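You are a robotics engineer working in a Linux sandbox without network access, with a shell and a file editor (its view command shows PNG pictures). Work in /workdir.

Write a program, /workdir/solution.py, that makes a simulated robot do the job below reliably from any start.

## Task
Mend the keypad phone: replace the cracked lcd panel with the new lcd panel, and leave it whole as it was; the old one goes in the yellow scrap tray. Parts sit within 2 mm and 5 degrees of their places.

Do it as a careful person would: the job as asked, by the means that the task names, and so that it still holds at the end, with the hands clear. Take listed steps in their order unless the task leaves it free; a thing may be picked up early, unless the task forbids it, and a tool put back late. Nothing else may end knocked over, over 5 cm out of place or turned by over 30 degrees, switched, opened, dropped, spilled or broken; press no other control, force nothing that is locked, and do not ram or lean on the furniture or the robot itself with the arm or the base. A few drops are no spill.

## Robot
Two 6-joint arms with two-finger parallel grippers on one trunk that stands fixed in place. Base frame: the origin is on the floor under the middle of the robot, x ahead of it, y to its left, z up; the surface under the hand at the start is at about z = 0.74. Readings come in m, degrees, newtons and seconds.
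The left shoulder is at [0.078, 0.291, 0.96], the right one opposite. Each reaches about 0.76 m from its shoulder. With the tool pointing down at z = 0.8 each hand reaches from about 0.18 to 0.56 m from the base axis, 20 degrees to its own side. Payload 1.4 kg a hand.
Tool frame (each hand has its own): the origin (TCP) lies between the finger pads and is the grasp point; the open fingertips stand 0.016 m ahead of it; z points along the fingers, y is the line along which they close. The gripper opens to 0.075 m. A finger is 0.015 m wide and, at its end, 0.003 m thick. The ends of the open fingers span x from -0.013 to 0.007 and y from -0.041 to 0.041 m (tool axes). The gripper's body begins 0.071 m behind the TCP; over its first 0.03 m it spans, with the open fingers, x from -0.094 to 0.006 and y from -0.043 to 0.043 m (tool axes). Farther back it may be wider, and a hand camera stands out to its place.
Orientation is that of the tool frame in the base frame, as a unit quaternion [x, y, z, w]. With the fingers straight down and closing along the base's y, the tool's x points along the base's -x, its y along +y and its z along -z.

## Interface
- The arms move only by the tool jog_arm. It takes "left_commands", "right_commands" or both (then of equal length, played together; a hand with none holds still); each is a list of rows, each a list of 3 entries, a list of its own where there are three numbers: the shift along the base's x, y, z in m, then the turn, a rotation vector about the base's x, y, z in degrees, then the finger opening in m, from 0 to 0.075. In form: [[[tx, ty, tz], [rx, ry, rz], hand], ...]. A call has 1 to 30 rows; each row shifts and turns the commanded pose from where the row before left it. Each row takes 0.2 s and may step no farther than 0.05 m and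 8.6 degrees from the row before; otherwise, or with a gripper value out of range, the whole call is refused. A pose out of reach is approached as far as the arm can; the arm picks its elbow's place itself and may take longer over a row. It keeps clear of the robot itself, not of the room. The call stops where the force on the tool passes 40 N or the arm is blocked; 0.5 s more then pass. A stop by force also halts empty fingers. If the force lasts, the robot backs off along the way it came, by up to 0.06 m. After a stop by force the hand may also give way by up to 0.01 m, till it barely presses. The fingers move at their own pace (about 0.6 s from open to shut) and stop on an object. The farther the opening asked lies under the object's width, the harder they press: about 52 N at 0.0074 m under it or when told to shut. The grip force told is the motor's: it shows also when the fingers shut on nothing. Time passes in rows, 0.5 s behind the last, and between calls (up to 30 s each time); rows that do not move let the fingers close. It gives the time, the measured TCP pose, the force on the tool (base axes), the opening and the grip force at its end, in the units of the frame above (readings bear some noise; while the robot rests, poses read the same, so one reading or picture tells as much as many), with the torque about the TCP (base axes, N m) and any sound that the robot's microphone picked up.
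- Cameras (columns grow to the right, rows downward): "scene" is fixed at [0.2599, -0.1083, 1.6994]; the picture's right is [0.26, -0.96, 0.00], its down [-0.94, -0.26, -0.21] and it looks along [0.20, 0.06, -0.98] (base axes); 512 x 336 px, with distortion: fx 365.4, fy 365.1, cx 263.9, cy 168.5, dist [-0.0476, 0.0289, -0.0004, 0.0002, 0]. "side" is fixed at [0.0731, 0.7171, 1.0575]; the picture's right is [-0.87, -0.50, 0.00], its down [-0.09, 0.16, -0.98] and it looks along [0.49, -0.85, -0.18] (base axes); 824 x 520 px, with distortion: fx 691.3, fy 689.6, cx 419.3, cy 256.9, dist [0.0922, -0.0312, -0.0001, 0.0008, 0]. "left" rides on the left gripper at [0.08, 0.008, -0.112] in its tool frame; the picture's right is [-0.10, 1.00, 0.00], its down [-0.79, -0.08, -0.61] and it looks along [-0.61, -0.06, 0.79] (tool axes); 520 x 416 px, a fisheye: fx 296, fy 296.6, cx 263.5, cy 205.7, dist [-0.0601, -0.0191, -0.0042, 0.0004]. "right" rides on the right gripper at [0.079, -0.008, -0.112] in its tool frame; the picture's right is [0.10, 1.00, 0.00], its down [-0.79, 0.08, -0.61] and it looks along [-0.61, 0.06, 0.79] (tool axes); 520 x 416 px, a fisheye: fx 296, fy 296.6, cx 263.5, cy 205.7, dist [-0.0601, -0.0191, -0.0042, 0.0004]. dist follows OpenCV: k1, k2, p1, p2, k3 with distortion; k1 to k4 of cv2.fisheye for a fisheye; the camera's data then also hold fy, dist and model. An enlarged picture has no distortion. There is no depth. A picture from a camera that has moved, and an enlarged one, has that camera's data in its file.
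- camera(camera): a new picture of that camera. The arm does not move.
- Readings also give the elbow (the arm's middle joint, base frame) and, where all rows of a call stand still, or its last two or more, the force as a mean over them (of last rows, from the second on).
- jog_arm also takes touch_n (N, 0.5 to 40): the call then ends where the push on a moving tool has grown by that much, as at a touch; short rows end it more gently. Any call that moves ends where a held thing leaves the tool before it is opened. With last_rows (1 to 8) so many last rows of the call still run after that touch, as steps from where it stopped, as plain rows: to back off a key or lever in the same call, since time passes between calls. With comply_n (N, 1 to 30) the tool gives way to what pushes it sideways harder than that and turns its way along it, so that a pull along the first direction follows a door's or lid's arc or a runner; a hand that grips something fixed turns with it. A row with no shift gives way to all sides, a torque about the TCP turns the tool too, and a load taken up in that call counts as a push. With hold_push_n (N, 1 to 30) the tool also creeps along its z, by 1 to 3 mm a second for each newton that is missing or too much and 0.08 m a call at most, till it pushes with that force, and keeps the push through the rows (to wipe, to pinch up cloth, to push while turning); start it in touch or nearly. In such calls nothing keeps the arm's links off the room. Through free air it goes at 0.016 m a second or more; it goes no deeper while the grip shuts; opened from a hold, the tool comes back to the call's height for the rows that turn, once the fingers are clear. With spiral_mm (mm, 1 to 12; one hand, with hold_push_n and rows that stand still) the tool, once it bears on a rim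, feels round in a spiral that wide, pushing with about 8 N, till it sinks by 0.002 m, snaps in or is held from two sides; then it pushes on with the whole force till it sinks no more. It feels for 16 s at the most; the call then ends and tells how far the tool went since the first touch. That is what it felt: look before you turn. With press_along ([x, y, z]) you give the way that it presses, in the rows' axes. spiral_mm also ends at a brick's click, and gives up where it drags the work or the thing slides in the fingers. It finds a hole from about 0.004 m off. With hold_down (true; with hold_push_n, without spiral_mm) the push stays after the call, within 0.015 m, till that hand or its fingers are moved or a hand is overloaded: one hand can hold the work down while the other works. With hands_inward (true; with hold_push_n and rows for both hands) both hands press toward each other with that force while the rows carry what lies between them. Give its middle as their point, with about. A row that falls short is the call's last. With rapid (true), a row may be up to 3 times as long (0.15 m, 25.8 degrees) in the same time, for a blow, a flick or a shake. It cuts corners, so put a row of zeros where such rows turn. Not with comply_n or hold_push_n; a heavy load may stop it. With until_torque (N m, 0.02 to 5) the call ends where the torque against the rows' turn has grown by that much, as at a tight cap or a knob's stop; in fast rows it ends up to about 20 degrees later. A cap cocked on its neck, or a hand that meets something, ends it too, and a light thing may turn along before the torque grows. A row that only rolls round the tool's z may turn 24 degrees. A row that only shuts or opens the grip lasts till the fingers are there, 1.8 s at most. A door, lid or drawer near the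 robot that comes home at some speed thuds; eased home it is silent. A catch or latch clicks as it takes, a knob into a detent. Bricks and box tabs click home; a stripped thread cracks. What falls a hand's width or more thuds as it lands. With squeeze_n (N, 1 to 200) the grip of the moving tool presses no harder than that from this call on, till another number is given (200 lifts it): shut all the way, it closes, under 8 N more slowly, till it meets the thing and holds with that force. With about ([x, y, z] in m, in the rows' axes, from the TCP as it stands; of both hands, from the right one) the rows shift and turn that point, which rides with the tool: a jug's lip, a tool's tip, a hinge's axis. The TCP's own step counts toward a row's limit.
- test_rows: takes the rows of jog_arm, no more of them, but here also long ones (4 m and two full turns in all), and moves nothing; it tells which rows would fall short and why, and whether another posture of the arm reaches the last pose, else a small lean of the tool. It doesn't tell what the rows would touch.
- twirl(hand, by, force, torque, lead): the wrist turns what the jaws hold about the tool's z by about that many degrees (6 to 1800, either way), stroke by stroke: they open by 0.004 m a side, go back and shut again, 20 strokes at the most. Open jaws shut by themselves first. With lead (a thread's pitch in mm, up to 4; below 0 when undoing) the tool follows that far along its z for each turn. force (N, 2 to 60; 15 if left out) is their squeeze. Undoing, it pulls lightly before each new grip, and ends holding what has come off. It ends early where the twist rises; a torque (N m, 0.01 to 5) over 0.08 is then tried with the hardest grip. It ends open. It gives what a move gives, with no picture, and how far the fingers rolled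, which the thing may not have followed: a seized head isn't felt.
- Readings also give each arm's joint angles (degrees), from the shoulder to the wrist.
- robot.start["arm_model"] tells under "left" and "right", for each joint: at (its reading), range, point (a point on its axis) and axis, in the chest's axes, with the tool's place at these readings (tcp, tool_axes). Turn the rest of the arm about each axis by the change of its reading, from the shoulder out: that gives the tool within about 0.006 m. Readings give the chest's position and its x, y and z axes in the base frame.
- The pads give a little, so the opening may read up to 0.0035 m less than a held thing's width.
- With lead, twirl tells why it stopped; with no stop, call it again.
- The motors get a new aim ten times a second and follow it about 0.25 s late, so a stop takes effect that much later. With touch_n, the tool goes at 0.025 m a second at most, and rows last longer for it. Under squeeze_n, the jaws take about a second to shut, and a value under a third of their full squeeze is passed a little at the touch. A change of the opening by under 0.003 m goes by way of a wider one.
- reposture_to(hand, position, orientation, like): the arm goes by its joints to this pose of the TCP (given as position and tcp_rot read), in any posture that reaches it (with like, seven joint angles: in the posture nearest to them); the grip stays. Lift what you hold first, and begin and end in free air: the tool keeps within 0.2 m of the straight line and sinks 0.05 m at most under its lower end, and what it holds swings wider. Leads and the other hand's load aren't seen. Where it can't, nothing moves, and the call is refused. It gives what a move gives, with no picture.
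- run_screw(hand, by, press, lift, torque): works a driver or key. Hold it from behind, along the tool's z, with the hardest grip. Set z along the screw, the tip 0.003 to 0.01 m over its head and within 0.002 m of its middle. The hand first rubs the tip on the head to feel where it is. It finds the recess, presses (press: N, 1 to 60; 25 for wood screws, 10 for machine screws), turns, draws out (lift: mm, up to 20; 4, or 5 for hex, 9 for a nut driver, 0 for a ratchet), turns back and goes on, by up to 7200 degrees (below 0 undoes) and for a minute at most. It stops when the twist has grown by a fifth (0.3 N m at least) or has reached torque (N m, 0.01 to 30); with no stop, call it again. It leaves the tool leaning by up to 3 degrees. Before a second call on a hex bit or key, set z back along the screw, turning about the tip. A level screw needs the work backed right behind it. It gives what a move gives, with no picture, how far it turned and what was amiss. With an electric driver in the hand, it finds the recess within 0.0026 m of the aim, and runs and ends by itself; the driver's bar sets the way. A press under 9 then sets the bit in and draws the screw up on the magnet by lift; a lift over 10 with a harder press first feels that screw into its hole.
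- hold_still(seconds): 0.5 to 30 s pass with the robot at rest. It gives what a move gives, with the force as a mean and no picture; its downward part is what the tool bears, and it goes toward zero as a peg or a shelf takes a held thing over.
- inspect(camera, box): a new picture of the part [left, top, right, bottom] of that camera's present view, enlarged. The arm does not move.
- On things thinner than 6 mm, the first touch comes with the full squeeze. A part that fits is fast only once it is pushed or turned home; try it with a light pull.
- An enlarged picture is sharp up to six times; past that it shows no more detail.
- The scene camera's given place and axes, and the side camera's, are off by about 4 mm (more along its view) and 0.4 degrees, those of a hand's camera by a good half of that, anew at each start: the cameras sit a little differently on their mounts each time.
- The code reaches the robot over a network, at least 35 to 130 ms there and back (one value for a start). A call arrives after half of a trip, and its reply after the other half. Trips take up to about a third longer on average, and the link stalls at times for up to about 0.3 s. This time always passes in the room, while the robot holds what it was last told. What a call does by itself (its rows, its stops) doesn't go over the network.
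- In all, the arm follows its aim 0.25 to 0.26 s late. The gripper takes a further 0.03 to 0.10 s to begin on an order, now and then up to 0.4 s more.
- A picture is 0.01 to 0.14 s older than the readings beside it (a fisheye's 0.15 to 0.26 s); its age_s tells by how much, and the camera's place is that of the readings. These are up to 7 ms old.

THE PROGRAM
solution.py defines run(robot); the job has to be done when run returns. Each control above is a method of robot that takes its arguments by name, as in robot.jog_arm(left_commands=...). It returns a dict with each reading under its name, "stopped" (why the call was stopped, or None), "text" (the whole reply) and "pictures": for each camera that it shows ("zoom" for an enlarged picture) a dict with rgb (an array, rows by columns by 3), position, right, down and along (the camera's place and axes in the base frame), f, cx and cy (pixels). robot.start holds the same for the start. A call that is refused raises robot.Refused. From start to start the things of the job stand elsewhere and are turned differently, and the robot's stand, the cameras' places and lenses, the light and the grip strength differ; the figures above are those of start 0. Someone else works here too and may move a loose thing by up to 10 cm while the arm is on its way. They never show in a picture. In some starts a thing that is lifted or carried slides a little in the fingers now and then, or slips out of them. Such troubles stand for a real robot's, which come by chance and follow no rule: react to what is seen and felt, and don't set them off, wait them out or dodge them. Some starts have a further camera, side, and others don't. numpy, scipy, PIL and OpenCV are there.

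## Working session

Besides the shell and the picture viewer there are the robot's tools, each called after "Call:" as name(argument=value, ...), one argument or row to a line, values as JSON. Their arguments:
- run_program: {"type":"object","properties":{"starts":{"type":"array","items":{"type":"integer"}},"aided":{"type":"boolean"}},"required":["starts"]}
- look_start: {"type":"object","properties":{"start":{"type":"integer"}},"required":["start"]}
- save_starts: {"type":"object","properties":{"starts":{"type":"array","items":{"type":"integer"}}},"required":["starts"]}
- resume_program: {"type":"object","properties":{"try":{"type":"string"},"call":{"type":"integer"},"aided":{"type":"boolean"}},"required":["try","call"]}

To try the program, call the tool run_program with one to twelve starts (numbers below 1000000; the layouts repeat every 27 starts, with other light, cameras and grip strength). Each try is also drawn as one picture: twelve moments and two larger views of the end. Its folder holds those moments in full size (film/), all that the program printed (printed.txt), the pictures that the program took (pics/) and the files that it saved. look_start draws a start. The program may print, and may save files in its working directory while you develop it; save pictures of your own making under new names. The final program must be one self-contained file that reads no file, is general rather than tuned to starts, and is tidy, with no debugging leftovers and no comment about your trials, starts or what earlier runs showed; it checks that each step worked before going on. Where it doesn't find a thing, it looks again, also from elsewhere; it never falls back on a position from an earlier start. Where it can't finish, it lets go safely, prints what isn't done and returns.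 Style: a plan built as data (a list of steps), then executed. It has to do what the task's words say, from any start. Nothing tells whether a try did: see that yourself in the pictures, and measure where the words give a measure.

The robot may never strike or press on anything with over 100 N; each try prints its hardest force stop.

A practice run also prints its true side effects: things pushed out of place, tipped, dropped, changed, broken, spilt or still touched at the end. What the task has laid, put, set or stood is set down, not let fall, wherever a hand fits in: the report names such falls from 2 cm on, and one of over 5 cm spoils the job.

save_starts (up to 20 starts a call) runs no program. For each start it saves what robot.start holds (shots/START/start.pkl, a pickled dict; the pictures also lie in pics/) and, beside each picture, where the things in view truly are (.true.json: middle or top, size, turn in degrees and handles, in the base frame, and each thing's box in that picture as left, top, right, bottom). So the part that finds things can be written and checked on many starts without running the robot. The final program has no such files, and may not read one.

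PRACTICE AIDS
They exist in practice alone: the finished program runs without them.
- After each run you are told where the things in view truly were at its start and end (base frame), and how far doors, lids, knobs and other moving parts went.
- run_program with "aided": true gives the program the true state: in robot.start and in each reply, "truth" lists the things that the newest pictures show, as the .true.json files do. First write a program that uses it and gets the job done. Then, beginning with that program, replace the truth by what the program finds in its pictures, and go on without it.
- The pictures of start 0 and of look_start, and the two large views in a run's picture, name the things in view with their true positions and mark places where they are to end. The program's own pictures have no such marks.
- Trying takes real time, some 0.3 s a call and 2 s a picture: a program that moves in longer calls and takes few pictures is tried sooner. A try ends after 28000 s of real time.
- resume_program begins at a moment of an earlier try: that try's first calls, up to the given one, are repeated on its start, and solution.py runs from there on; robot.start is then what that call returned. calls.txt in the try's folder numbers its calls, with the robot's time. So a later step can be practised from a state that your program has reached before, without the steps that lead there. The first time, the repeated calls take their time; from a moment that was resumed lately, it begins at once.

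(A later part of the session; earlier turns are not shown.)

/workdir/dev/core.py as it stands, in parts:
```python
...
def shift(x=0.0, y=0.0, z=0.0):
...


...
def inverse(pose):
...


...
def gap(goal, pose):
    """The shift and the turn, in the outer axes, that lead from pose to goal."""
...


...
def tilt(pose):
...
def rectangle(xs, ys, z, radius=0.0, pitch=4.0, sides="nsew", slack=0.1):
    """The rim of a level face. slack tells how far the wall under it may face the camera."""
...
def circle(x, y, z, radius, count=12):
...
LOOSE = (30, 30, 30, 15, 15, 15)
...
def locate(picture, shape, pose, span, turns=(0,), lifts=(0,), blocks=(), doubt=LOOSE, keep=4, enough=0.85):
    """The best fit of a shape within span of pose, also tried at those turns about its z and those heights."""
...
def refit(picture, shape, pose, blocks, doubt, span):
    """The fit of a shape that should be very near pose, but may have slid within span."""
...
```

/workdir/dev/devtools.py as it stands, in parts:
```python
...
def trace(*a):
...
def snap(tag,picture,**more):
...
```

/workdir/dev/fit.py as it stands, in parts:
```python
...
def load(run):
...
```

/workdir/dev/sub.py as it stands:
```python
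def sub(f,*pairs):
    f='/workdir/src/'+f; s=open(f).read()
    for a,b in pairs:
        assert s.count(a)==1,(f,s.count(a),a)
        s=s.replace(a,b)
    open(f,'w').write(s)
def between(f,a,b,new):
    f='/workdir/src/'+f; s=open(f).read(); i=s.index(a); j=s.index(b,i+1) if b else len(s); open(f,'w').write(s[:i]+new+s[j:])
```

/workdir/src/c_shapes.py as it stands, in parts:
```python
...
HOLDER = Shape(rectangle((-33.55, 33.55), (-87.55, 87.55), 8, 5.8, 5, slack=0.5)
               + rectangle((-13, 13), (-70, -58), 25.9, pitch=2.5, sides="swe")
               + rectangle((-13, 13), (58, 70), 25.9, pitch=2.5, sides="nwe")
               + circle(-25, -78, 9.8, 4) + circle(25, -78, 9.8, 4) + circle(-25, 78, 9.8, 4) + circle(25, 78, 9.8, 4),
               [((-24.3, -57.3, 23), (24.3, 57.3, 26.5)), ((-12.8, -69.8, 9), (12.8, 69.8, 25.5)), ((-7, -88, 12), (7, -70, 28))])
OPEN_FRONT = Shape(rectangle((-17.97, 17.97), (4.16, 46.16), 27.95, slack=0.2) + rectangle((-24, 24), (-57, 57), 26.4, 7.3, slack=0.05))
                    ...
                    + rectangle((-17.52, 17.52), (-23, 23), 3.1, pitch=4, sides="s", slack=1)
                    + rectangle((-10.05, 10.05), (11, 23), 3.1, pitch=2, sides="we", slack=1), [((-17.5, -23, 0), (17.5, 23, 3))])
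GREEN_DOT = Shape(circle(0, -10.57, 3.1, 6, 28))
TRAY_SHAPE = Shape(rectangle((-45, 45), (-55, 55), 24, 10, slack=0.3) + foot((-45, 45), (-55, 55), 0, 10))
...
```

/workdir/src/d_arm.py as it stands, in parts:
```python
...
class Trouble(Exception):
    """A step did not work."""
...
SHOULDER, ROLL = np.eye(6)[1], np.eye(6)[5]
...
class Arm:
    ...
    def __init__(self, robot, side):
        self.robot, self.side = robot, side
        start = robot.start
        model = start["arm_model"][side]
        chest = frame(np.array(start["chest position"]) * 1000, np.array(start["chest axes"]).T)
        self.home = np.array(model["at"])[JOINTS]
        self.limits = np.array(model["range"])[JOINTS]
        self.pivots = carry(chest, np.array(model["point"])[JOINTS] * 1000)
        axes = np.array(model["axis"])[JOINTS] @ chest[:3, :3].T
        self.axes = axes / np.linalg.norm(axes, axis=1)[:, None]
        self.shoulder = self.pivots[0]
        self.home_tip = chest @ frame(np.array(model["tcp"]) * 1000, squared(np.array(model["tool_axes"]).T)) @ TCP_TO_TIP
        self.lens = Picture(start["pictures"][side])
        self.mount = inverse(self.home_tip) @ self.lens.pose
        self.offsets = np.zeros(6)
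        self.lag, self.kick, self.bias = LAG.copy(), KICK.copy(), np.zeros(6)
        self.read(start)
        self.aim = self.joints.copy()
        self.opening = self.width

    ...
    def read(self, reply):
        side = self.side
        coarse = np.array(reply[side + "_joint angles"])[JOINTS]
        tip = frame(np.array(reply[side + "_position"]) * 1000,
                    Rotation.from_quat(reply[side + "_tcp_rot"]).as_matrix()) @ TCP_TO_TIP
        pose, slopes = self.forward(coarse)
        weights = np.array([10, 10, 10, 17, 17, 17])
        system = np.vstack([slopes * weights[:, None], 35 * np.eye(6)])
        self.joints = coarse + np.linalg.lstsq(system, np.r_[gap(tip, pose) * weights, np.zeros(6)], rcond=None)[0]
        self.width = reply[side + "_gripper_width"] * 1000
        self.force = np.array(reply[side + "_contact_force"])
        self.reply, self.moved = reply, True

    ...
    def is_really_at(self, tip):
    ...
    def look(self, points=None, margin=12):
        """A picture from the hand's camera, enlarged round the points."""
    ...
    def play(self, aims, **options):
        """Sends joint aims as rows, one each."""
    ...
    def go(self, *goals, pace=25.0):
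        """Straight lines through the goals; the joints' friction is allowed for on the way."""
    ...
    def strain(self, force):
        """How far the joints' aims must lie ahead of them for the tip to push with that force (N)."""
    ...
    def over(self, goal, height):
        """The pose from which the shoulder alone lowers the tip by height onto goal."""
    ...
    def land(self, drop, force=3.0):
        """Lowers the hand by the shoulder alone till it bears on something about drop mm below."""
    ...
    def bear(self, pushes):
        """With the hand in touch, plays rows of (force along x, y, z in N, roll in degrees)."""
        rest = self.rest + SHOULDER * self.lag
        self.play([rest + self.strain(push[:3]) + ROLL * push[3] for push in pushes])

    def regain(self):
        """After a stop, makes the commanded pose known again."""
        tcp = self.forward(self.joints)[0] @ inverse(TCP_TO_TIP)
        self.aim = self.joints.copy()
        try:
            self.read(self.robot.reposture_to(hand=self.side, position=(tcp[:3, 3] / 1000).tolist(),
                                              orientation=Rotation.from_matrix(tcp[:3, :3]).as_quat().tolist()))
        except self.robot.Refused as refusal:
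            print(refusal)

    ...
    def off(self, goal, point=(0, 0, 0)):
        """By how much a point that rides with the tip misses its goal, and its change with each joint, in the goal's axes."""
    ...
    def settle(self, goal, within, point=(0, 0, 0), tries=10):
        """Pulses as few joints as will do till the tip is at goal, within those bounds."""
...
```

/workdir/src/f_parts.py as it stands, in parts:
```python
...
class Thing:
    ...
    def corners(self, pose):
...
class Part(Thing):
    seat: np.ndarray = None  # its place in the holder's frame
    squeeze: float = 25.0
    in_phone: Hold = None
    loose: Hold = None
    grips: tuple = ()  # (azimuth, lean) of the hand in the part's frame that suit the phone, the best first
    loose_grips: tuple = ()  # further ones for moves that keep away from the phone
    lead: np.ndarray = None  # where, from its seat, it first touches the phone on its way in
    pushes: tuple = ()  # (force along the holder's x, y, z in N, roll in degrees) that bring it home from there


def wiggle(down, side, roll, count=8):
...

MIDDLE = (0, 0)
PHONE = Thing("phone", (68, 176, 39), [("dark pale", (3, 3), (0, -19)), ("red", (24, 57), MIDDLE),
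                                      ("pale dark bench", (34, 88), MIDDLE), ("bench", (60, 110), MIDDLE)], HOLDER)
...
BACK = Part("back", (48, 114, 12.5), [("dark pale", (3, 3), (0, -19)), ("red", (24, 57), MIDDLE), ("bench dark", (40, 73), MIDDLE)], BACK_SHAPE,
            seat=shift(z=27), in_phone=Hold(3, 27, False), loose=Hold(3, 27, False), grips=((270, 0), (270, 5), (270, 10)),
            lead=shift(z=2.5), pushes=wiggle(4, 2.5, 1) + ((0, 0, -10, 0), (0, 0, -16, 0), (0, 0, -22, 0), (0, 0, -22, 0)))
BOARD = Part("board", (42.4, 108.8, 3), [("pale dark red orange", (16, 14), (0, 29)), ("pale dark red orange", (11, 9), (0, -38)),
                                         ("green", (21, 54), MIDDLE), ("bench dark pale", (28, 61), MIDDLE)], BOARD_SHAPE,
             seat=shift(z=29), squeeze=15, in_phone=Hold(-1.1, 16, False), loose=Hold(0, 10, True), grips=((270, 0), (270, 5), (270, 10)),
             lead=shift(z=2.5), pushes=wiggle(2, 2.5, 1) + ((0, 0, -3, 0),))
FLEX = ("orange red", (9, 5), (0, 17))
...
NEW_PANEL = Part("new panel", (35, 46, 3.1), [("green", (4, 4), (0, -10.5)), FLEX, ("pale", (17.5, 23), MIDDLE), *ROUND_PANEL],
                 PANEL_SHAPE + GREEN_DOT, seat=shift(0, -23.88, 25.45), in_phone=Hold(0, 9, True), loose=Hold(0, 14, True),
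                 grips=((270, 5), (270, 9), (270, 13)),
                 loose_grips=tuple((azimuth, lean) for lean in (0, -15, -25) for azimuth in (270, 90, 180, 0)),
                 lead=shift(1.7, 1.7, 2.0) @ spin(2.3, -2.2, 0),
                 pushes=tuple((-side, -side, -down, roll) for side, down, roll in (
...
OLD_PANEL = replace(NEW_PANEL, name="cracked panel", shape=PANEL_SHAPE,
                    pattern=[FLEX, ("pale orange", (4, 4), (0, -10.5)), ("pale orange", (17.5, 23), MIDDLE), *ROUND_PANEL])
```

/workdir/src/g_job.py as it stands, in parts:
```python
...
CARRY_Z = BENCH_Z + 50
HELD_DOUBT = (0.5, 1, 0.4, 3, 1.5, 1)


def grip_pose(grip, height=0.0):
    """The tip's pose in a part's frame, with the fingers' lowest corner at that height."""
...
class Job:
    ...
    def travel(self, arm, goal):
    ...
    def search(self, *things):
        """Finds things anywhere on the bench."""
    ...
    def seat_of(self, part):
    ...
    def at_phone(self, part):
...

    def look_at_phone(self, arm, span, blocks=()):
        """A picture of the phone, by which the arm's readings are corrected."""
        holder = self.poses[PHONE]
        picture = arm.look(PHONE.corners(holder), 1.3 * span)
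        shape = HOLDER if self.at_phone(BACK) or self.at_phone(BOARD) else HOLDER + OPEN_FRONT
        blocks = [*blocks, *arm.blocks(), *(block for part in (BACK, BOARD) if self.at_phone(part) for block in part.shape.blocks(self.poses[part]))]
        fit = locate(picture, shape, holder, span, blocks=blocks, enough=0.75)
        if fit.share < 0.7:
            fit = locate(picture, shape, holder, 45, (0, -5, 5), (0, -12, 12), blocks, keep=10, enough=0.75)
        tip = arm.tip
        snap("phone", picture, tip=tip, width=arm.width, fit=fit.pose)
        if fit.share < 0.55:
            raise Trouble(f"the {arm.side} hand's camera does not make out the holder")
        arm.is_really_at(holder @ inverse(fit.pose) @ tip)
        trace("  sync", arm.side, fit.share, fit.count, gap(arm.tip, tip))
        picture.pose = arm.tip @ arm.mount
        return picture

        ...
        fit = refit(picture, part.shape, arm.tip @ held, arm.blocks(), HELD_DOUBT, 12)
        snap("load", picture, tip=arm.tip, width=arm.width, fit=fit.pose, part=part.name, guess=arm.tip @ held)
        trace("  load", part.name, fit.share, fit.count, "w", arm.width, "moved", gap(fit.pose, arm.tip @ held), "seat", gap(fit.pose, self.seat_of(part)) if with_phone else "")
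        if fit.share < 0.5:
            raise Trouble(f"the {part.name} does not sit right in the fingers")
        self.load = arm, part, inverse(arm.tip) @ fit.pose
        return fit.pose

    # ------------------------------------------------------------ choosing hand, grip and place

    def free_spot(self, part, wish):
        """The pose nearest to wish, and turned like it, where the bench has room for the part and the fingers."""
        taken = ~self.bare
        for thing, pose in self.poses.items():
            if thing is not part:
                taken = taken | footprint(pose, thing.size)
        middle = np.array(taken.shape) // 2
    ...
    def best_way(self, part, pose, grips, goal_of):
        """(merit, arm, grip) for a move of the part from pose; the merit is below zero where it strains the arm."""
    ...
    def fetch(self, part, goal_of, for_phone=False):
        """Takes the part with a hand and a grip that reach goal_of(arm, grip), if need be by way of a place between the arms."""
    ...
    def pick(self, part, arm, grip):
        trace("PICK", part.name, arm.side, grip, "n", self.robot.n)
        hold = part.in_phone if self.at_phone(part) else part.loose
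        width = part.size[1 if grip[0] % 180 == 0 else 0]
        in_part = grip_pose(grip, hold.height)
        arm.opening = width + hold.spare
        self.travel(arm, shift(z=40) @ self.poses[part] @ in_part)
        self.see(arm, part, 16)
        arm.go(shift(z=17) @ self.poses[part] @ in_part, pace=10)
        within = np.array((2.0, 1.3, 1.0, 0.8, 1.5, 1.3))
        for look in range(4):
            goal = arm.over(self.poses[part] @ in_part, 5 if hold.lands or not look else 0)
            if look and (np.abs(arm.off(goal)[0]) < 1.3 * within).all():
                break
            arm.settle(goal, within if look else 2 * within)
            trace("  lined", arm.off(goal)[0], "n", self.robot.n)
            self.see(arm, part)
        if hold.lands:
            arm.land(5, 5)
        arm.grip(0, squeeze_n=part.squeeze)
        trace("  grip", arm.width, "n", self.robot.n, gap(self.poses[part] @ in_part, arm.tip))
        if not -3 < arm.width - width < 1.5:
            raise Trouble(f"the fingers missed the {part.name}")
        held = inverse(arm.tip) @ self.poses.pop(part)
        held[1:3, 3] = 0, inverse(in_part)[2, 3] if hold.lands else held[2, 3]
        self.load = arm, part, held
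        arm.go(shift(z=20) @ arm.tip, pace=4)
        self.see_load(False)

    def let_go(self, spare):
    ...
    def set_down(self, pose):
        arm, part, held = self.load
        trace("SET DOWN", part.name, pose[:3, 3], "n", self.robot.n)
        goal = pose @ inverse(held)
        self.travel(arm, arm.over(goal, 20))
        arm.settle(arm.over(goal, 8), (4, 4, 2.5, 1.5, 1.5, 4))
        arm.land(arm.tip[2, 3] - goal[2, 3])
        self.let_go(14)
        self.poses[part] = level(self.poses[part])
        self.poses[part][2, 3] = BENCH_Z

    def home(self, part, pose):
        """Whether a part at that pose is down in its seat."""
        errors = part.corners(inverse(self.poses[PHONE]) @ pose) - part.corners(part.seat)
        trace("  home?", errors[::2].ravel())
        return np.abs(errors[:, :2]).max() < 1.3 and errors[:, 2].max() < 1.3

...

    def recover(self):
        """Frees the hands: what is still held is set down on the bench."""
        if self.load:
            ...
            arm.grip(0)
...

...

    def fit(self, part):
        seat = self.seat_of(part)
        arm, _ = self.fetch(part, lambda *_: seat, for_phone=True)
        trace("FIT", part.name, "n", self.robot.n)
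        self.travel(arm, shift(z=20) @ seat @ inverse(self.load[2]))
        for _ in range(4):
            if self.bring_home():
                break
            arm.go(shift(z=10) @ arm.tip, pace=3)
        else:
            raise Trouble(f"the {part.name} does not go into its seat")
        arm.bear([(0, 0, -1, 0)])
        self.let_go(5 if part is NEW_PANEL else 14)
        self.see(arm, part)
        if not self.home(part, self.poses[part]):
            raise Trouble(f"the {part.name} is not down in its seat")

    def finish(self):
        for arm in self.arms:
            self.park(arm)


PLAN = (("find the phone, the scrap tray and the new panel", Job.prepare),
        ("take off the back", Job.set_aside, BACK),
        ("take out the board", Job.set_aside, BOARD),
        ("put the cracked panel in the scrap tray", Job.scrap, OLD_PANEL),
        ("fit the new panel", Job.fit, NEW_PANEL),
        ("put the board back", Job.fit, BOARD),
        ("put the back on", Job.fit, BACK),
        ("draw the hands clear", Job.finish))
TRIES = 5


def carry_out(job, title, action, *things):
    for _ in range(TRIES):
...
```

```bash
cd /workdir/dev && cat > ed.py <<'E'
from sub import *
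sub('c_shapes.py',
 ('rectangle((-10.05, 10.05), (11, 23), 3.1, pitch=2, sides="we", slack=1)','rectangle((-10, 10), (11, 23), 3.2, pitch=2, sides="swe", slack=1)'),
 ('circle(0, -10.57, 3.1, 6, 28)','circle(0, -10.57, 3.2, 6, 28)'))
sub('d_arm.py',
 ('''        self.read(start)
''','''        self.heard = ""
        self.read(start)
'''),
 ('''        self.reply, self.moved = reply, True''','''        self.heard += reply.get("heard", "")
        self.reply, self.moved = reply, True'''),
 ('''            self.read(self.robot.reposture_to(hand=self.side, position=(tcp[:3, 3] / 1000).tolist(),
''','''            self.read(self.robot.reposture_to(hand=self.side, position=(tcp[:3, 3] / 1000).tolist(), like=self.reply[self.side + "_joint angles"],
'''))
sub('f_parts.py',
 ('''    squeeze: float = 25.0
''','''    play: float = 1.3  # how far its corners may lie beside that place
    squeeze: float = 25.0
'''),
 ('((0, 0, -10, 0), (0, 0, -16, 0), (0, 0, -22, 0), (0, 0, -22, 0)))','PRESS)'),
 ('''MIDDLE = (0, 0)
''','''PRESS = tuple((0, 0, -down, 0) for down in (8, 13, 18, 18, 12, 6))
MIDDLE = (0, 0)
'''),
 ('seat=shift(z=29), squeeze=15','seat=shift(z=28.5), squeeze=15'),
 ('''lead=shift(z=2.5), pushes=wiggle(2, 2.5, 1)''','''lead=shift(z=3), pushes=wiggle(2, 2.5, 1)'''),
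 ('seat=shift(0, -23.88, 25.45), in_phone','seat=shift(0, -23.88, 25.45), play=0.6, in_phone'))
sub('d_arm.py',
 ('''        """With the hand in touch, plays rows of (force along x, y, z in N, roll in degrees)."""''','''        """With the hand in touch, plays rows of (force along x, y, z in N, roll in degrees), and eases off."""'''),
 ('''        self.play([rest + self.strain(push[:3]) + ROLL * push[3] for push in pushes])''','''        self.play([*(rest + self.strain(push[:3]) + ROLL * push[3] for push in pushes), rest, rest - SHOULDER * self.lag / 2])'''))
between('g_job.py','    def look_at_phone','    # ------------------------------------------------------------ choosing hand','''    def blocks(self, arm):
        """What hides the bench from the hand's camera."""
        return arm.blocks() + (self.load[1].shape.blocks(arm.tip @ self.load[2]) if self.load else [])

    def look_at_phone(self, arm, span):
        """A picture of the phone, by which the arm's readings are corrected."""
        holder = self.poses[PHONE]
        picture = arm.look(PHONE.corners(holder), 1.3 * span)
        inside = [part for part in PARTS if self.at_phone(part)]
        shape = HOLDER if BACK in inside or BOARD in inside else HOLDER + OPEN_FRONT
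        blocks = self.blocks(arm) + [block for part in inside for block in part.shape.blocks(self.poses[part])]
        fit = locate(picture, shape, holder, span, blocks=blocks, doubt=LOOSE if span > 20 else SYNC_DOUBT)
        if fit.share < 0.8:
            wide = locate(picture, shape, holder, 45, (0, -5, 5), (0, -8, 8), blocks, keep=10, enough=0.8)
            trace("  wide", fit.share, fit.count, wide.share, wide.count)
            fit = max(fit, wide, key=lambda each: each.count)
        tip = arm.tip
        snap("phone", picture, tip=tip, width=arm.width, fit=fit.pose)
        if fit.share < 0.6:
            raise Trouble(f"the {arm.side} hand's camera does not make out the holder")
        arm.is_really_at(holder @ inverse(fit.pose) @ tip)
        trace("  sync", arm.side, fit.share, fit.count, gap(arm.tip, tip))
        picture.pose = arm.tip @ arm.mount
        return picture

    def see(self, arm, part, span=6):
        """Measures a thing that lies about where it is thought to be."""
        pose = self.poses[part]
        if self.at_phone(part):
            picture = self.look_at_phone(arm, span)
            if part.size[1] < 60:
                picture = arm.look(part.corners(pose), 20)
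            fit = max((refit(picture, part.shape, guess, self.blocks(arm), (3, 3, 1, 2, 1, 3), 8) for guess in (self.seat_of(part), pose)),
                      key=lambda each: each.share)
        else:
            picture = arm.look(part.corners(pose), 2 * span)
            fit = locate(picture, part.shape, pose, span, (0, -7, 7) if span > 8 else (0,), (0, 8) if span > 8 else (0,), self.blocks(arm),
                         (30, 30, 8, 5, 5, 15), keep=6)
        snap("see", picture, tip=arm.tip, width=arm.width, fit=fit.pose, part=part.name, guess=pose)
        trace("  see", part.name, fit.share, fit.count, "moved", gap(fit.pose, pose), "at", fit.pose[:3, 3], "tilt", tilt(fit.pose), "seat", gap(fit.pose, self.seat_of(part)) if self.at_phone(part) else "")
        if fit.share < 0.68:
            del self.poses[part]
            raise Trouble(f"the {part.name} is not where it was")
        self.poses[part] = fit.pose

    def see_load(self):
        """Measures how the part sits in the fingers."""
        arm, part, held = self.load
        picture = arm.look(part.corners(arm.tip @ held), 16)
        fit = refit(picture, part.shape, arm.tip @ held, arm.blocks(), HELD_DOUBT, 12)
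        snap("load", picture, tip=arm.tip, width=arm.width, fit=fit.pose, part=part.name, guess=arm.tip @ held)
        trace("  load", part.name, fit.share, fit.count, "w", arm.width, "moved", gap(fit.pose, arm.tip @ held), "held", gap(inverse(fit.pose) @ arm.tip, grip_pose((270, 0))))
        if fit.share < 0.55:
            raise Trouble(f"the {part.name} does not sit right in the fingers")
        self.load = arm, part, inverse(arm.tip) @ fit.pose

''')
sub('g_job.py',
 ('''HELD_DOUBT = (0.5, 1, 0.4, 3, 1.5, 1)
''','''HELD_DOUBT = (0.5, 1, 0.4, 3, 1.5, 1)
SYNC_DOUBT = (10, 10, 10, 0.25, 0.3, 0.3)
'''),
 ('''        self.see_load(False)
''','''        self.see_load()
'''),
 ('''        goal = pose @ inverse(held)
        self.travel(arm, arm.over(goal, 20))
''','''        self.travel(arm, arm.over(pose @ inverse(held), 22))
        self.see_load()
        goal = pose @ inverse(self.load[2])
'''))
between('g_job.py','    def home(','    def recover(','''    def misplacement(self, part, pose):
        """How far a part's corners lie beside its seat, and how high each of them lies over it."""
        errors = part.corners(inverse(self.poses[PHONE]) @ pose) - part.corners(part.seat)
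        trace("  home?", errors[::2].ravel())
        return np.abs(errors[:, :2]).max(), errors[:, 2]

    def seated(self, part):
        """Whether a look shows the part down in its seat."""
        if not self.at_phone(part):
            return False
        _, arm, grip = self.best_way(part, self.seat_of(part), part.grips, lambda *_: self.seat_of(part))
        view = shift(z=30) @ self.seat_of(part) @ grip_pose(grip)
        if np.linalg.norm(gap(view, arm.tip)) > 20:
            self.travel(arm, view)
        self.see(arm, part, 12)
        beside, heights = self.misplacement(part, self.poses[part])
        return beside < 1.3 and heights.max() < 1.2

    def bring_home(self):
        """One try at putting the held part into its seat."""
        arm, part, _ = self.load
        touch = self.seat_of(part) @ part.lead
        within = np.array((0.6, 0.6, 1.0, 0.6, 0.6, 0.4))
        self.see_load()
        held = self.load[2]
        for _ in range(6):
            self.look_at_phone(arm, 6)
            goal = arm.over(touch @ inverse(held), 3)
            trace("  seat", gap(arm.tip @ held, self.seat_of(part)))
            if (np.abs(arm.off(goal, held[:3, 3])[0]) < 1.3 * within).all():
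                break
            arm.settle(goal, within, held[:3, 3], tries=7)
            trace("  lined", arm.off(goal, held[:3, 3])[0], "n", self.robot.n)
        arm.land(3, 2)
        arm.bear([(*self.poses[PHONE][:3, :3] @ push[:3], push[3]) for push in part.pushes])
        unloaded = arm.offsets
        try:
            self.see_load()
            self.look_at_phone(arm, 6)
            beside, heights = self.misplacement(part, arm.tip @ self.load[2])
        finally:
            arm.offsets = unloaded
        return beside < part.play and heights.mean() < 1.3

''')
between('g_job.py','    def fit(','    def finish(','''    def fit(self, part):
        self.search(part)
        if self.seated(part):
            return
        seat = self.seat_of(part)
        arm, _ = self.fetch(part, lambda *_: seat, for_phone=True)
        trace("FIT", part.name, "n", self.robot.n)
        self.travel(arm, shift(z=20) @ seat @ inverse(self.load[2]))
        for _ in range(4):
            if self.bring_home():
                break
            arm.go(shift(z=10) @ arm.tip, pace=3)
        else:
            raise Trouble(f"the {part.name} does not go into its seat")
        self.let_go(6 if part is NEW_PANEL else 14)
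        self.poses[part] = seat
        if not self.seated(part):
            raise Trouble(f"the {part.name} is not down in its seat")

    def press_shut(self, part):
        """Presses on the part with the shut fingers, so that the housing's catches and the cover's all take."""
        self.fit(part)
        _, arm, grip = self.best_way(part, self.seat_of(part), part.grips, lambda *_: self.seat_of(part))
        goal = self.seat_of(part) @ grip_pose(grip, part.size[2])
        arm.grip(4, 4)
        arm.settle(arm.over(goal, 5), (3, 3, 1.5, 2, 2, 5))
        arm.land(5)
        arm.bear(PRESS)
        arm.opening = 60
        arm.go(shift(z=10) @ arm.tip, shift(z=20) @ goal, pace=4)
        if not self.seated(part):
            raise Trouble(f"the {part.name} does not stay shut")

''')
sub('g_job.py',('''        ("draw the hands clear"''','''        ("press the back shut", Job.press_shut, BACK),
        ("draw the hands clear"'''))
open('/workdir/src/f_parts.py','r+').write(open('/workdir/src/f_parts.py').read().rstrip('\n')+'\nPARTS = (OLD_PANEL, NEW_PANEL, BOARD, BACK)\n\n')
E
python3 ed.py; cd ..; tail -5 src/f_parts.py; sed -i "s/if r.get('stopped') or r.get('sound') or 'sound' in r\['text'\]: trace('  \[call %d\]'%s.n,r.get('stopped'),\[l for l in r\['text'\].split('\\\\n') if 'sound' in l\])/if r.get('stopped') or r.get('heard'): trace('  [call %d]'%s.n,r.get('stopped'),r.get('heard'))/" dev/devtools.py; grep -n "call %d" dev/devtools.py; ./mk.sh dev/ehead.py dev/all.py
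```

```text
                     (2.5, 4.5, -0.8), (2.5, 4.5, -1.5), (2.5, 4.5, 0), (2.5, 5.5, 0.8), (2.5, 5.5, 1.5), (2.5, 5.5, 0), (2.5, 6, -1.5), (2.5, 6, 0))))
OLD_PANEL = replace(NEW_PANEL, name="cracked panel", shape=PANEL_SHAPE,
                    pattern=[FLEX, ("pale orange", (4, 4), (0, -10.5)), ("pale orange", (17.5, 23), MIDDLE), *ROUND_PANEL])
PARTS = (OLD_PANEL, NEW_PANEL, BOARD, BACK)

25:            if r.get('stopped') or r.get('heard'): trace('  [call %d]'%s.n,r.get('stopped'),r.get('heard'))
```

Call:
run_program(
  starts=[1,3,5,6],
)

```text
start 1: the program ran to its end; ended at 143 s after 109 calls; force stops 0; side effects: none; picture: runs/028_start1/film.png
truly, at the start (base frame, m): new lcd panel middle [0.468, -0.131, 0.75], turned -103.0 degrees; front housing middle [0.53, 0.042, 0.768], turned -90.0 degrees; rear housing middle [0.53, 0.042, 0.772], turned -90.0 degrees; red back cover middle [0.53, 0.042, 0.777], turned -90.0 degrees; scrap tray top [0.592, -0.108, 0.744], turned 59.0 degrees; purple cell middle [0.455, -0.283, 0.772], turned 98.0 degrees; purple cell middle [0.455, -0.333, 0.772], turned 145.0 degrees; purple cell middle [0.505, -0.283, 0.772], turned -90.0 degrees; purple cell middle [0.455, -0.383, 0.772], turned -168.0 degrees; purple cell middle [0.505, -0.333, 0.772], turned -43.0 degrees; purple cell middle [0.505, -0.383, 0.772], turned 4.0 degrees; purple cell middle [0.455, -0.433, 0.772], turned -121.0 degrees; yellow scrap tray middle [0.592, -0.108, 0.752], turned 59.0 degrees; purple cell middle [0.505, -0.433, 0.772], turned 51.0 degrees; blue control board middle [0.59, -0.358, 0.755], turned -92.0 degrees
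truly, at the end (base frame, m): new lcd panel middle [0.468, -0.131, 0.75], turned -103.0 degrees; green main board middle [0.344, 0.181, 0.741], turned 173.0 degrees; tiny loudspeaker middle [0.307, 0.186, 0.743], turned 173.0 degrees; white flat battery middle [0.475, 0.133, 0.756], turned -118.0 degrees; front housing middle [0.53, 0.042, 0.768], turned -90.0 degrees; rear housing middle [0.466, 0.116, 0.751], turned -118.0 degrees; red back cover middle [0.351, 0.253, 0.743], turned 173.0 degrees; cracked lcd panel middle [0.345, 0.001, 0.742], turned -180.0 degrees; scrap tray top [0.592, -0.108, 0.744], turned 59.0 degrees; purple cell middle [0.455, -0.383, 0.772], turned -168.0 degrees; purple cell middle [0.455, -0.433, 0.772], turned -121.0 degrees; purple cell middle [0.455, -0.333, 0.772], turned 145.0 degrees; purple cell middle [0.455, -0.283, 0.772], turned 98.0 degrees; purple cell middle [0.505, -0.383, 0.772], turned 4.0 degrees; purple cell middle [0.505, -0.433, 0.772], turned 51.0 degrees; purple cell middle [0.505, -0.333, 0.772], turned -43.0 degrees
put the cracked panel in the scrap tray: the cracked panel is not where it was
freeing the hands: row 1 steps farther than a row can; nothing moved
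freeing the hands: row 1 steps farther than a row can; nothing moved
put the cracked panel in the scrap tray: row 1 steps farther than a row can; nothing moved
freeing the hands: row 1 steps farther than a row can; nothing moved
freeing the hands: row 1 steps farther than a row can; nothing moved
put the cracked panel in the scrap tray: row 1 steps farther than a row can; nothing moved
freeing the hands: row 1 steps farther than a row can; nothing moved
freeing the hands: row 1 steps farther than a row can; nothing moved
put the cracked panel in the scrap tray: row 1 steps farther than a row can; nothing moved
freeing the hands: row 1 steps farther than a row can; nothing moved
freeing the hands: row 1 steps farther than a row can; nothing moved
put the cracked panel in the scrap tray: row 1 steps farther than a row can; nothing moved
freeing the hands: row 1 steps farther than a row can; nothing moved
freeing the hands: row 1 steps farther than a row can; nothing moved
not done: put the cracked panel in the scrap tray

start 3: the program ran to its end; ended at 291 s after 171 calls; force stops 0; side effects: kp cracked was dropped, not set down; picture: runs/028_start3/film.png
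truly, at the start (base frame, m): new lcd panel middle [0.536, -0.062, 0.742], turned -72.0 degrees; front housing middle [0.53, 0.092, 0.768], turned -90.0 degrees; rear housing middle [0.53, 0.092, 0.772], turned -90.0 degrees; red back cover middle [0.53, 0.092, 0.777], turned -90.0 degrees; scrap tray top [0.661, -0.038, 0.744], turned -92.0 degrees; purple cell middle [0.455, -0.233, 0.772], turned 98.0 degrees; purple cell middle [0.455, -0.283, 0.772], turned 145.0 degrees; purple cell middle [0.505, -0.233, 0.772], turned -90.0 degrees; purple cell middle [0.505, -0.283, 0.772], turned -43.0 degrees; purple cell middle [0.455, -0.333, 0.772], turned -168.0 degrees; purple cell middle [0.505, -0.333, 0.772], turned 4.0 degrees; purple cell middle [0.455, -0.383, 0.772], turned -121.0 degrees
truly, at the end (base frame, m): new lcd panel middle [0.656, -0.045, 0.746], turned -66.0 degrees; green main board middle [0.355, 0.083, 0.741], turned 173.0 degrees; tiny loudspeaker middle [0.317, 0.088, 0.743], turned 173.0 degrees; camera module middle [0.336, 0.085, 0.744], turned 173.0 degrees; front housing middle [0.53, 0.092, 0.768], turned -90.0 degrees; rear housing middle [0.419, 0.155, 0.745], turned 173.0 degrees; red back cover middle [0.419, 0.155, 0.75], turned 173.0 degrees; scrap tray top [0.661, -0.038, 0.744], turned -92.0 degrees; yellow scrap tray middle [0.661, -0.038, 0.752], turned -92.0 degrees; purple cell middle [0.505, -0.233, 0.772], turned -90.0 degrees; purple cell middle [0.458, -0.232, 0.773], turned 101.0 degrees; purple cell middle [0.505, -0.283, 0.772], turned -43.0 degrees; blue control board middle [0.59, -0.308, 0.755], turned -92.0 degrees; leaflet middle [0.845, 0.002, 0.873], turned -89.0 degrees; purple cell middle [0.455, -0.283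, 0.772], turned 145.0 degrees; grey top plate middle [0.68, -0.308, 0.752], turned -88.0 degrees
put the cracked panel in the scrap tray: the cracked panel does not sit right in the fingers
put the cracked panel in the scrap tray: the scrap tray is not where it was
freeing the hands: the right arm does not reach [663.00 -47.00 808.00]
freeing the hands: the right arm does not reach [663.00 -47.00 808.00]
put the cracked panel in the scrap tray: the right arm does not reach [541.00 -60.00 758.00]
fit the new panel: the new panel is not where it was
fit the new panel: the right arm does not reach [653.00 -46.00 754.00]
fit the new panel: the right arm does not reach [661.00 -42.00 764.00]
fit the new panel: the right arm does not reach [668.00 -40.00 771.00]
fit the new panel: the right arm does not reach [661.00 -42.00 764.00]
not done: fit the new panel

start 5: the program ran to its end; ended at 369 s after 265 calls; force stops 0; side effects: none; picture: runs/028_start5/film.png
truly, at the start (base frame, m): new lcd panel middle [0.448, -0.032, 0.747], turned -66.0 degrees; front housing middle [0.53, 0.142, 0.768], turned -90.0 degrees; rear housing middle [0.53, 0.142, 0.772], turned -90.0 degrees; red back cover middle [0.53, 0.142, 0.777], turned -90.0 degrees; scrap tray top [0.592, -0.082, 0.744], turned -121.0 degrees; purple cell middle [0.455, -0.183, 0.772], turned 98.0 degrees; purple cell middle [0.455, -0.233, 0.772], turned 145.0 degrees; purple cell middle [0.505, -0.183, 0.772], turned -90.0 degrees; purple cell middle [0.455, -0.283, 0.772], turned -168.0 degrees; purple cell middle [0.505, -0.233, 0.772], turned -43.0 degrees; purple cell middle [0.505, -0.283, 0.772], turned 4.0 degrees; purple cell middle [0.455, -0.333, 0.772], turned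 -121.0 degrees; yellow scrap tray middle [0.592, -0.082, 0.752], turned -121.0 degrees; purple cell middle [0.505, -0.333, 0.772], turned 51.0 degrees; blue control board middle [0.59, -0.258, 0.755], turned -92.0 degrees
truly, at the end (base frame, m): new lcd panel middle [0.53, 0.119, 0.767], turned -90.0 degrees; front housing middle [0.53, 0.142, 0.768], turned -90.0 degrees; rear housing middle [0.53, 0.142, 0.772], turned -90.0 degrees; red back cover middle [0.53, 0.142, 0.777], turned -90.0 degrees; cracked lcd panel middle [0.592, -0.086, 0.746], turned -158.0 degrees; scrap tray top [0.592, -0.082, 0.744], turned -121.0 degrees; purple cell middle [0.455, -0.333, 0.772], turned -121.0 degrees; purple cell middle [0.455, -0.283, 0.772], turned -168.0 degrees; power bank base middle [0.515, -0.453, 0.794], turned -90.0 degrees; purple cell middle [0.505, -0.333, 0.772], turned 51.0 degrees; purple cell middle [0.455, -0.233, 0.772], turned 145.0 degrees; purple cell middle [0.505, -0.283, 0.772], turned 4.0 degrees; purple cell middle [0.455, -0.183, 0.772], turned 98.0 degrees; purple cell middle [0.505, -0.233, 0.772], turned -43.0 degrees

start 6: the program ran to its end; ended at 173 s after 109 calls; force stops 0; side effects: none; picture: runs/028_start6/film.png
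truly, at the start (base frame, m): new lcd panel middle [0.605, -0.087, 0.742], turned -107.0 degrees; front housing middle [0.53, 0.142, 0.768], turned -90.0 degrees; rear housing middle [0.53, 0.142, 0.772], turned -90.0 degrees; red back cover middle [0.53, 0.142, 0.777], turned -90.0 degrees; scrap tray top [0.641, 0.025, 0.744], turned -21.0 degrees; purple cell middle [0.455, -0.183, 0.772], turned 98.0 degrees; purple cell middle [0.455, -0.233, 0.772], turned 145.0 degrees; purple cell middle [0.505, -0.183, 0.772], turned -90.0 degrees; purple cell middle [0.455, -0.283, 0.772], turned -168.0 degrees; purple cell middle [0.505, -0.233, 0.772], turned -43.0 degrees; purple cell middle [0.505, -0.283, 0.772], turned 4.0 degrees; purple cell middle [0.455, -0.333, 0.772], turned -121.0 degrees; purple cell middle [0.505, -0.333, 0.772], turned 51.0 degrees; blue control board middle [0.59, -0.258, 0.755], turned -92.0 degrees; yellow scrap tray middle [0.641, 0.025, 0.752], turned -21.0 degrees; grey top plate middle [0.68, -0.258, 0.752], turned -88.0 degrees
truly, at the end (base frame, m): new lcd panel middle [0.605, -0.087, 0.742], turned -107.0 degrees; green main board middle [0.361, 0.337, 0.741], turned 172.0 degrees; tiny loudspeaker middle [0.324, 0.342, 0.743], turned 173.0 degrees; camera module middle [0.343, 0.34, 0.744], turned 173.0 degrees; front housing middle [0.53, 0.142, 0.768], turned -90.0 degrees; rear housing middle [0.359, 0.26, 0.745], turned 173.0 degrees; red back cover middle [0.359, 0.26, 0.75], turned 173.0 degrees; cracked lcd panel middle [0.625, 0.031, 0.746], turned 154.0 degrees; scrap tray top [0.641, 0.025, 0.744], turned -21.0 degrees; purple cell middle [0.455, -0.333, 0.772], turned -121.0 degrees; purple cell middle [0.455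, -0.283, 0.772], turned -168.0 degrees; purple cell middle [0.505, -0.333, 0.772], turned 51.0 degrees; purple cell middle [0.455, -0.233, 0.772], turned 145.0 degrees; power bank base middle [0.515, -0.453, 0.794], turned -90.0 degrees; purple cell middle [0.505, -0.283, 0.772], turned 4.0 degrees; purple cell middle [0.455, -0.183, 0.772], turned 98.0 degrees
fit the new panel: the right arm does not reach [608.00 -86.00 845.00]
fit the new panel: the right arm does not reach [608.00 -86.00 845.00]
fit the new panel: the right arm does not reach [608.00 -86.00 845.00]
fit the new panel: the right arm does not reach [608.00 -86.00 845.00]
fit the new panel: the right arm does not reach [608.00 -86.00 845.00]
not done: fit the new panel
```

```bash
cd /workdir; cat > dev/sum.sh <<'E'
#!/bin/bash
for d in "$@"; do for r in /workdir/runs/${d}_*; do echo "## $(basename $r)"; grep -a "=====\|TROUBLE\|GAVE\|\[call\|relay" $r/trace.txt | sed 's/===== //; s/^\([a-z]* [a-z]* [a-z]* [a-z]*\)[a-z ,]* n \([0-9]*\)$/\1@\2/' | tr '\n' ';' | cut -c1-1800; echo; grep -a -A12 Traceback $r/printed.txt | tail -8; done; done
E
chmod +x dev/sum.sh; dev/sum.sh 028 029 030 031
```

```text
## 028_start1
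find the phone, the scrap tray and the new panel n 0;take off the back@12;  [call 26] None pop, pop;take out the board@38;put the cracked panel@59;relay 1.16 [350.00   0.00 740.00] -90.0 left (270, 13) right (270, 0);TROUBLE put the cracked panel in the scrap tray the cracked panel is not where it was n 85;TROUBLE in recover row 1 steps farther than a row can; nothing moved n 86;TROUBLE in recover row 1 steps farther than a row can; nothing moved n 87;TROUBLE put the cracked panel in the scrap tray row 1 steps farther than a row can; nothing moved n 87;TROUBLE in recover row 1 steps farther than a row can; nothing moved n 88;TROUBLE in recover row 1 steps farther than a row can; nothing moved n 89;TROUBLE put the cracked panel in the scrap tray row 1 steps farther than a row can; nothing moved n 89;TROUBLE in recover row 1 steps farther than a row can; nothing moved n 90;TROUBLE in recover row 1 steps farther than a row can; nothing moved n 91;TROUBLE put the cracked panel in the scrap tray row 1 steps farther than a row can; nothing moved n 91;TROUBLE in recover row 1 steps farther than a row can; nothing moved n 92;TROUBLE in recover row 1 steps farther than a row can; nothing moved n 93;TROUBLE put the cracked panel in the scrap tray row 1 steps farther than a row can; nothing moved n 93;TROUBLE in recover row 1 steps farther than a row can; nothing moved n 94;TROUBLE in recover row 1 steps farther than a row can; nothing moved n 95;GAVE UP;

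## 028_start3
find the phone, the scrap tray and the new panel n 0;take off the back@12;  [call 24] None pop;take out the board@33;put the cracked panel@53;relay 1.1 [350.00   0.00 740.00] -90.0 left (270, 5) right (270, -15);TROUBLE put the cracked panel in the scrap tray the cracked panel does not sit right in the fingers n 86;TROUBLE put the cracked panel in the scrap tray the scrap tray is not where it was n 110;TROUBLE in recover the right arm does not reach [663.00 -47.00 808.00] n 111;TROUBLE in recover the right arm does not reach [663.00 -47.00 808.00] n 112;  [call 116] None thud;TROUBLE put the cracked panel in the scrap tray the right arm does not reach [541.00 -60.00 758.00] n 118;fit the new panel@148;relay 0.7 [350.00   0.00 740.00] -90.0 right (270, -25) left (270, 5);TROUBLE fit the new panel the new panel is not where it was n 150;relay -1743.81 [350.00   0.00 740.00] -90.0 right (180, -25) left (270, 5);TROUBLE fit the new panel the right arm does not reach [653.00 -46.00 754.00] n 157;relay -1807.48 [350.00   0.00 740.00] -90.0 right (180, -25) left (270, 5);TROUBLE fit the new panel the right arm does not reach [661.00 -42.00 764.00] n 161;relay -1921.8 [350.00   0.00 740.00] -90.0 right (180, -25) left (270, 5);TROUBLE fit the new panel the right arm does not reach [668.00 -40.00 771.00] n 165;relay -1967.84 [350.00   0.00 740.00] -90.0 right (180, -25) left (270, 5);TROUBLE fit the new panel the right arm does not reach [661.00 -42.00 764.00] n 169;GAVE UP;

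## 028_start5
find the phone, the scrap tray and the new panel n 0;take off the back@12;  [call 26] None pop;take out the board@36;put the cracked panel@57;relay 1.5 [350.00   0.00 740.00] -90.0 left (270, 5) right (270, 0);fit the new panel@101;relay 1.5 [350.00   0.00 740.00] -90.0 right (270, 0) left (270, 5);put the board back@163;put the back on@226;  [call 247] None snap;press the back shut@253;draw the hands clear@264;end n 265;

## 028_start6
find the phone, the scrap tray and the new panel n 0;take off the back@12;  [call 24] None pop;take out the board@33;put the cracked panel@54;relay 1.1 [350.00   0.00 740.00] -90.0 left (270, 5) left (270, -15);fit the new panel@99;relay -15.1 [350.00   0.00 740.00] -90.0 right (180, -25) left (270, 5);TROUBLE fit the new panel the right arm does not reach [608.00 -86.00 845.00] n 99;relay -15.1 [350.00   0.00 740.00] -90.0 right (180, -25) left (270, 5);TROUBLE fit the new panel the right arm does not reach [608.00 -86.00 845.00] n 101;relay -15.1 [350.00   0.00 740.00] -90.0 right (180, -25) left (270, 5);TROUBLE fit the new panel the right arm does not reach [608.00 -86.00 845.00] n 103;relay -15.1 [350.00   0.00 740.00] -90.0 right (180, -25) left (270, 5);TROUBLE fit the new panel the right arm does not reach [608.00 -86.00 845.00] n 105;relay -15.1 [350.00   0.00 740.00] -90.0 right (180, -25) left (270, 5);TROUBLE fit the new panel the right arm does not reach [608.00 -86.00 845.00] n 107;GAVE UP;

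## 029_*

## 030_*

## 031_*
grep: /workdir/runs/029_*/trace.txt: No such file or directory
grep: /workdir/runs/029_*/printed.txt: No such file or directory
grep: /workdir/runs/030_*/trace.txt: No such file or directory
grep: /workdir/runs/030_*/printed.txt: No such file or directory
grep: /workdir/runs/031_*/trace.txt: No such file or directory
grep: /workdir/runs/031_*/printed.txt: No such file or directory
```

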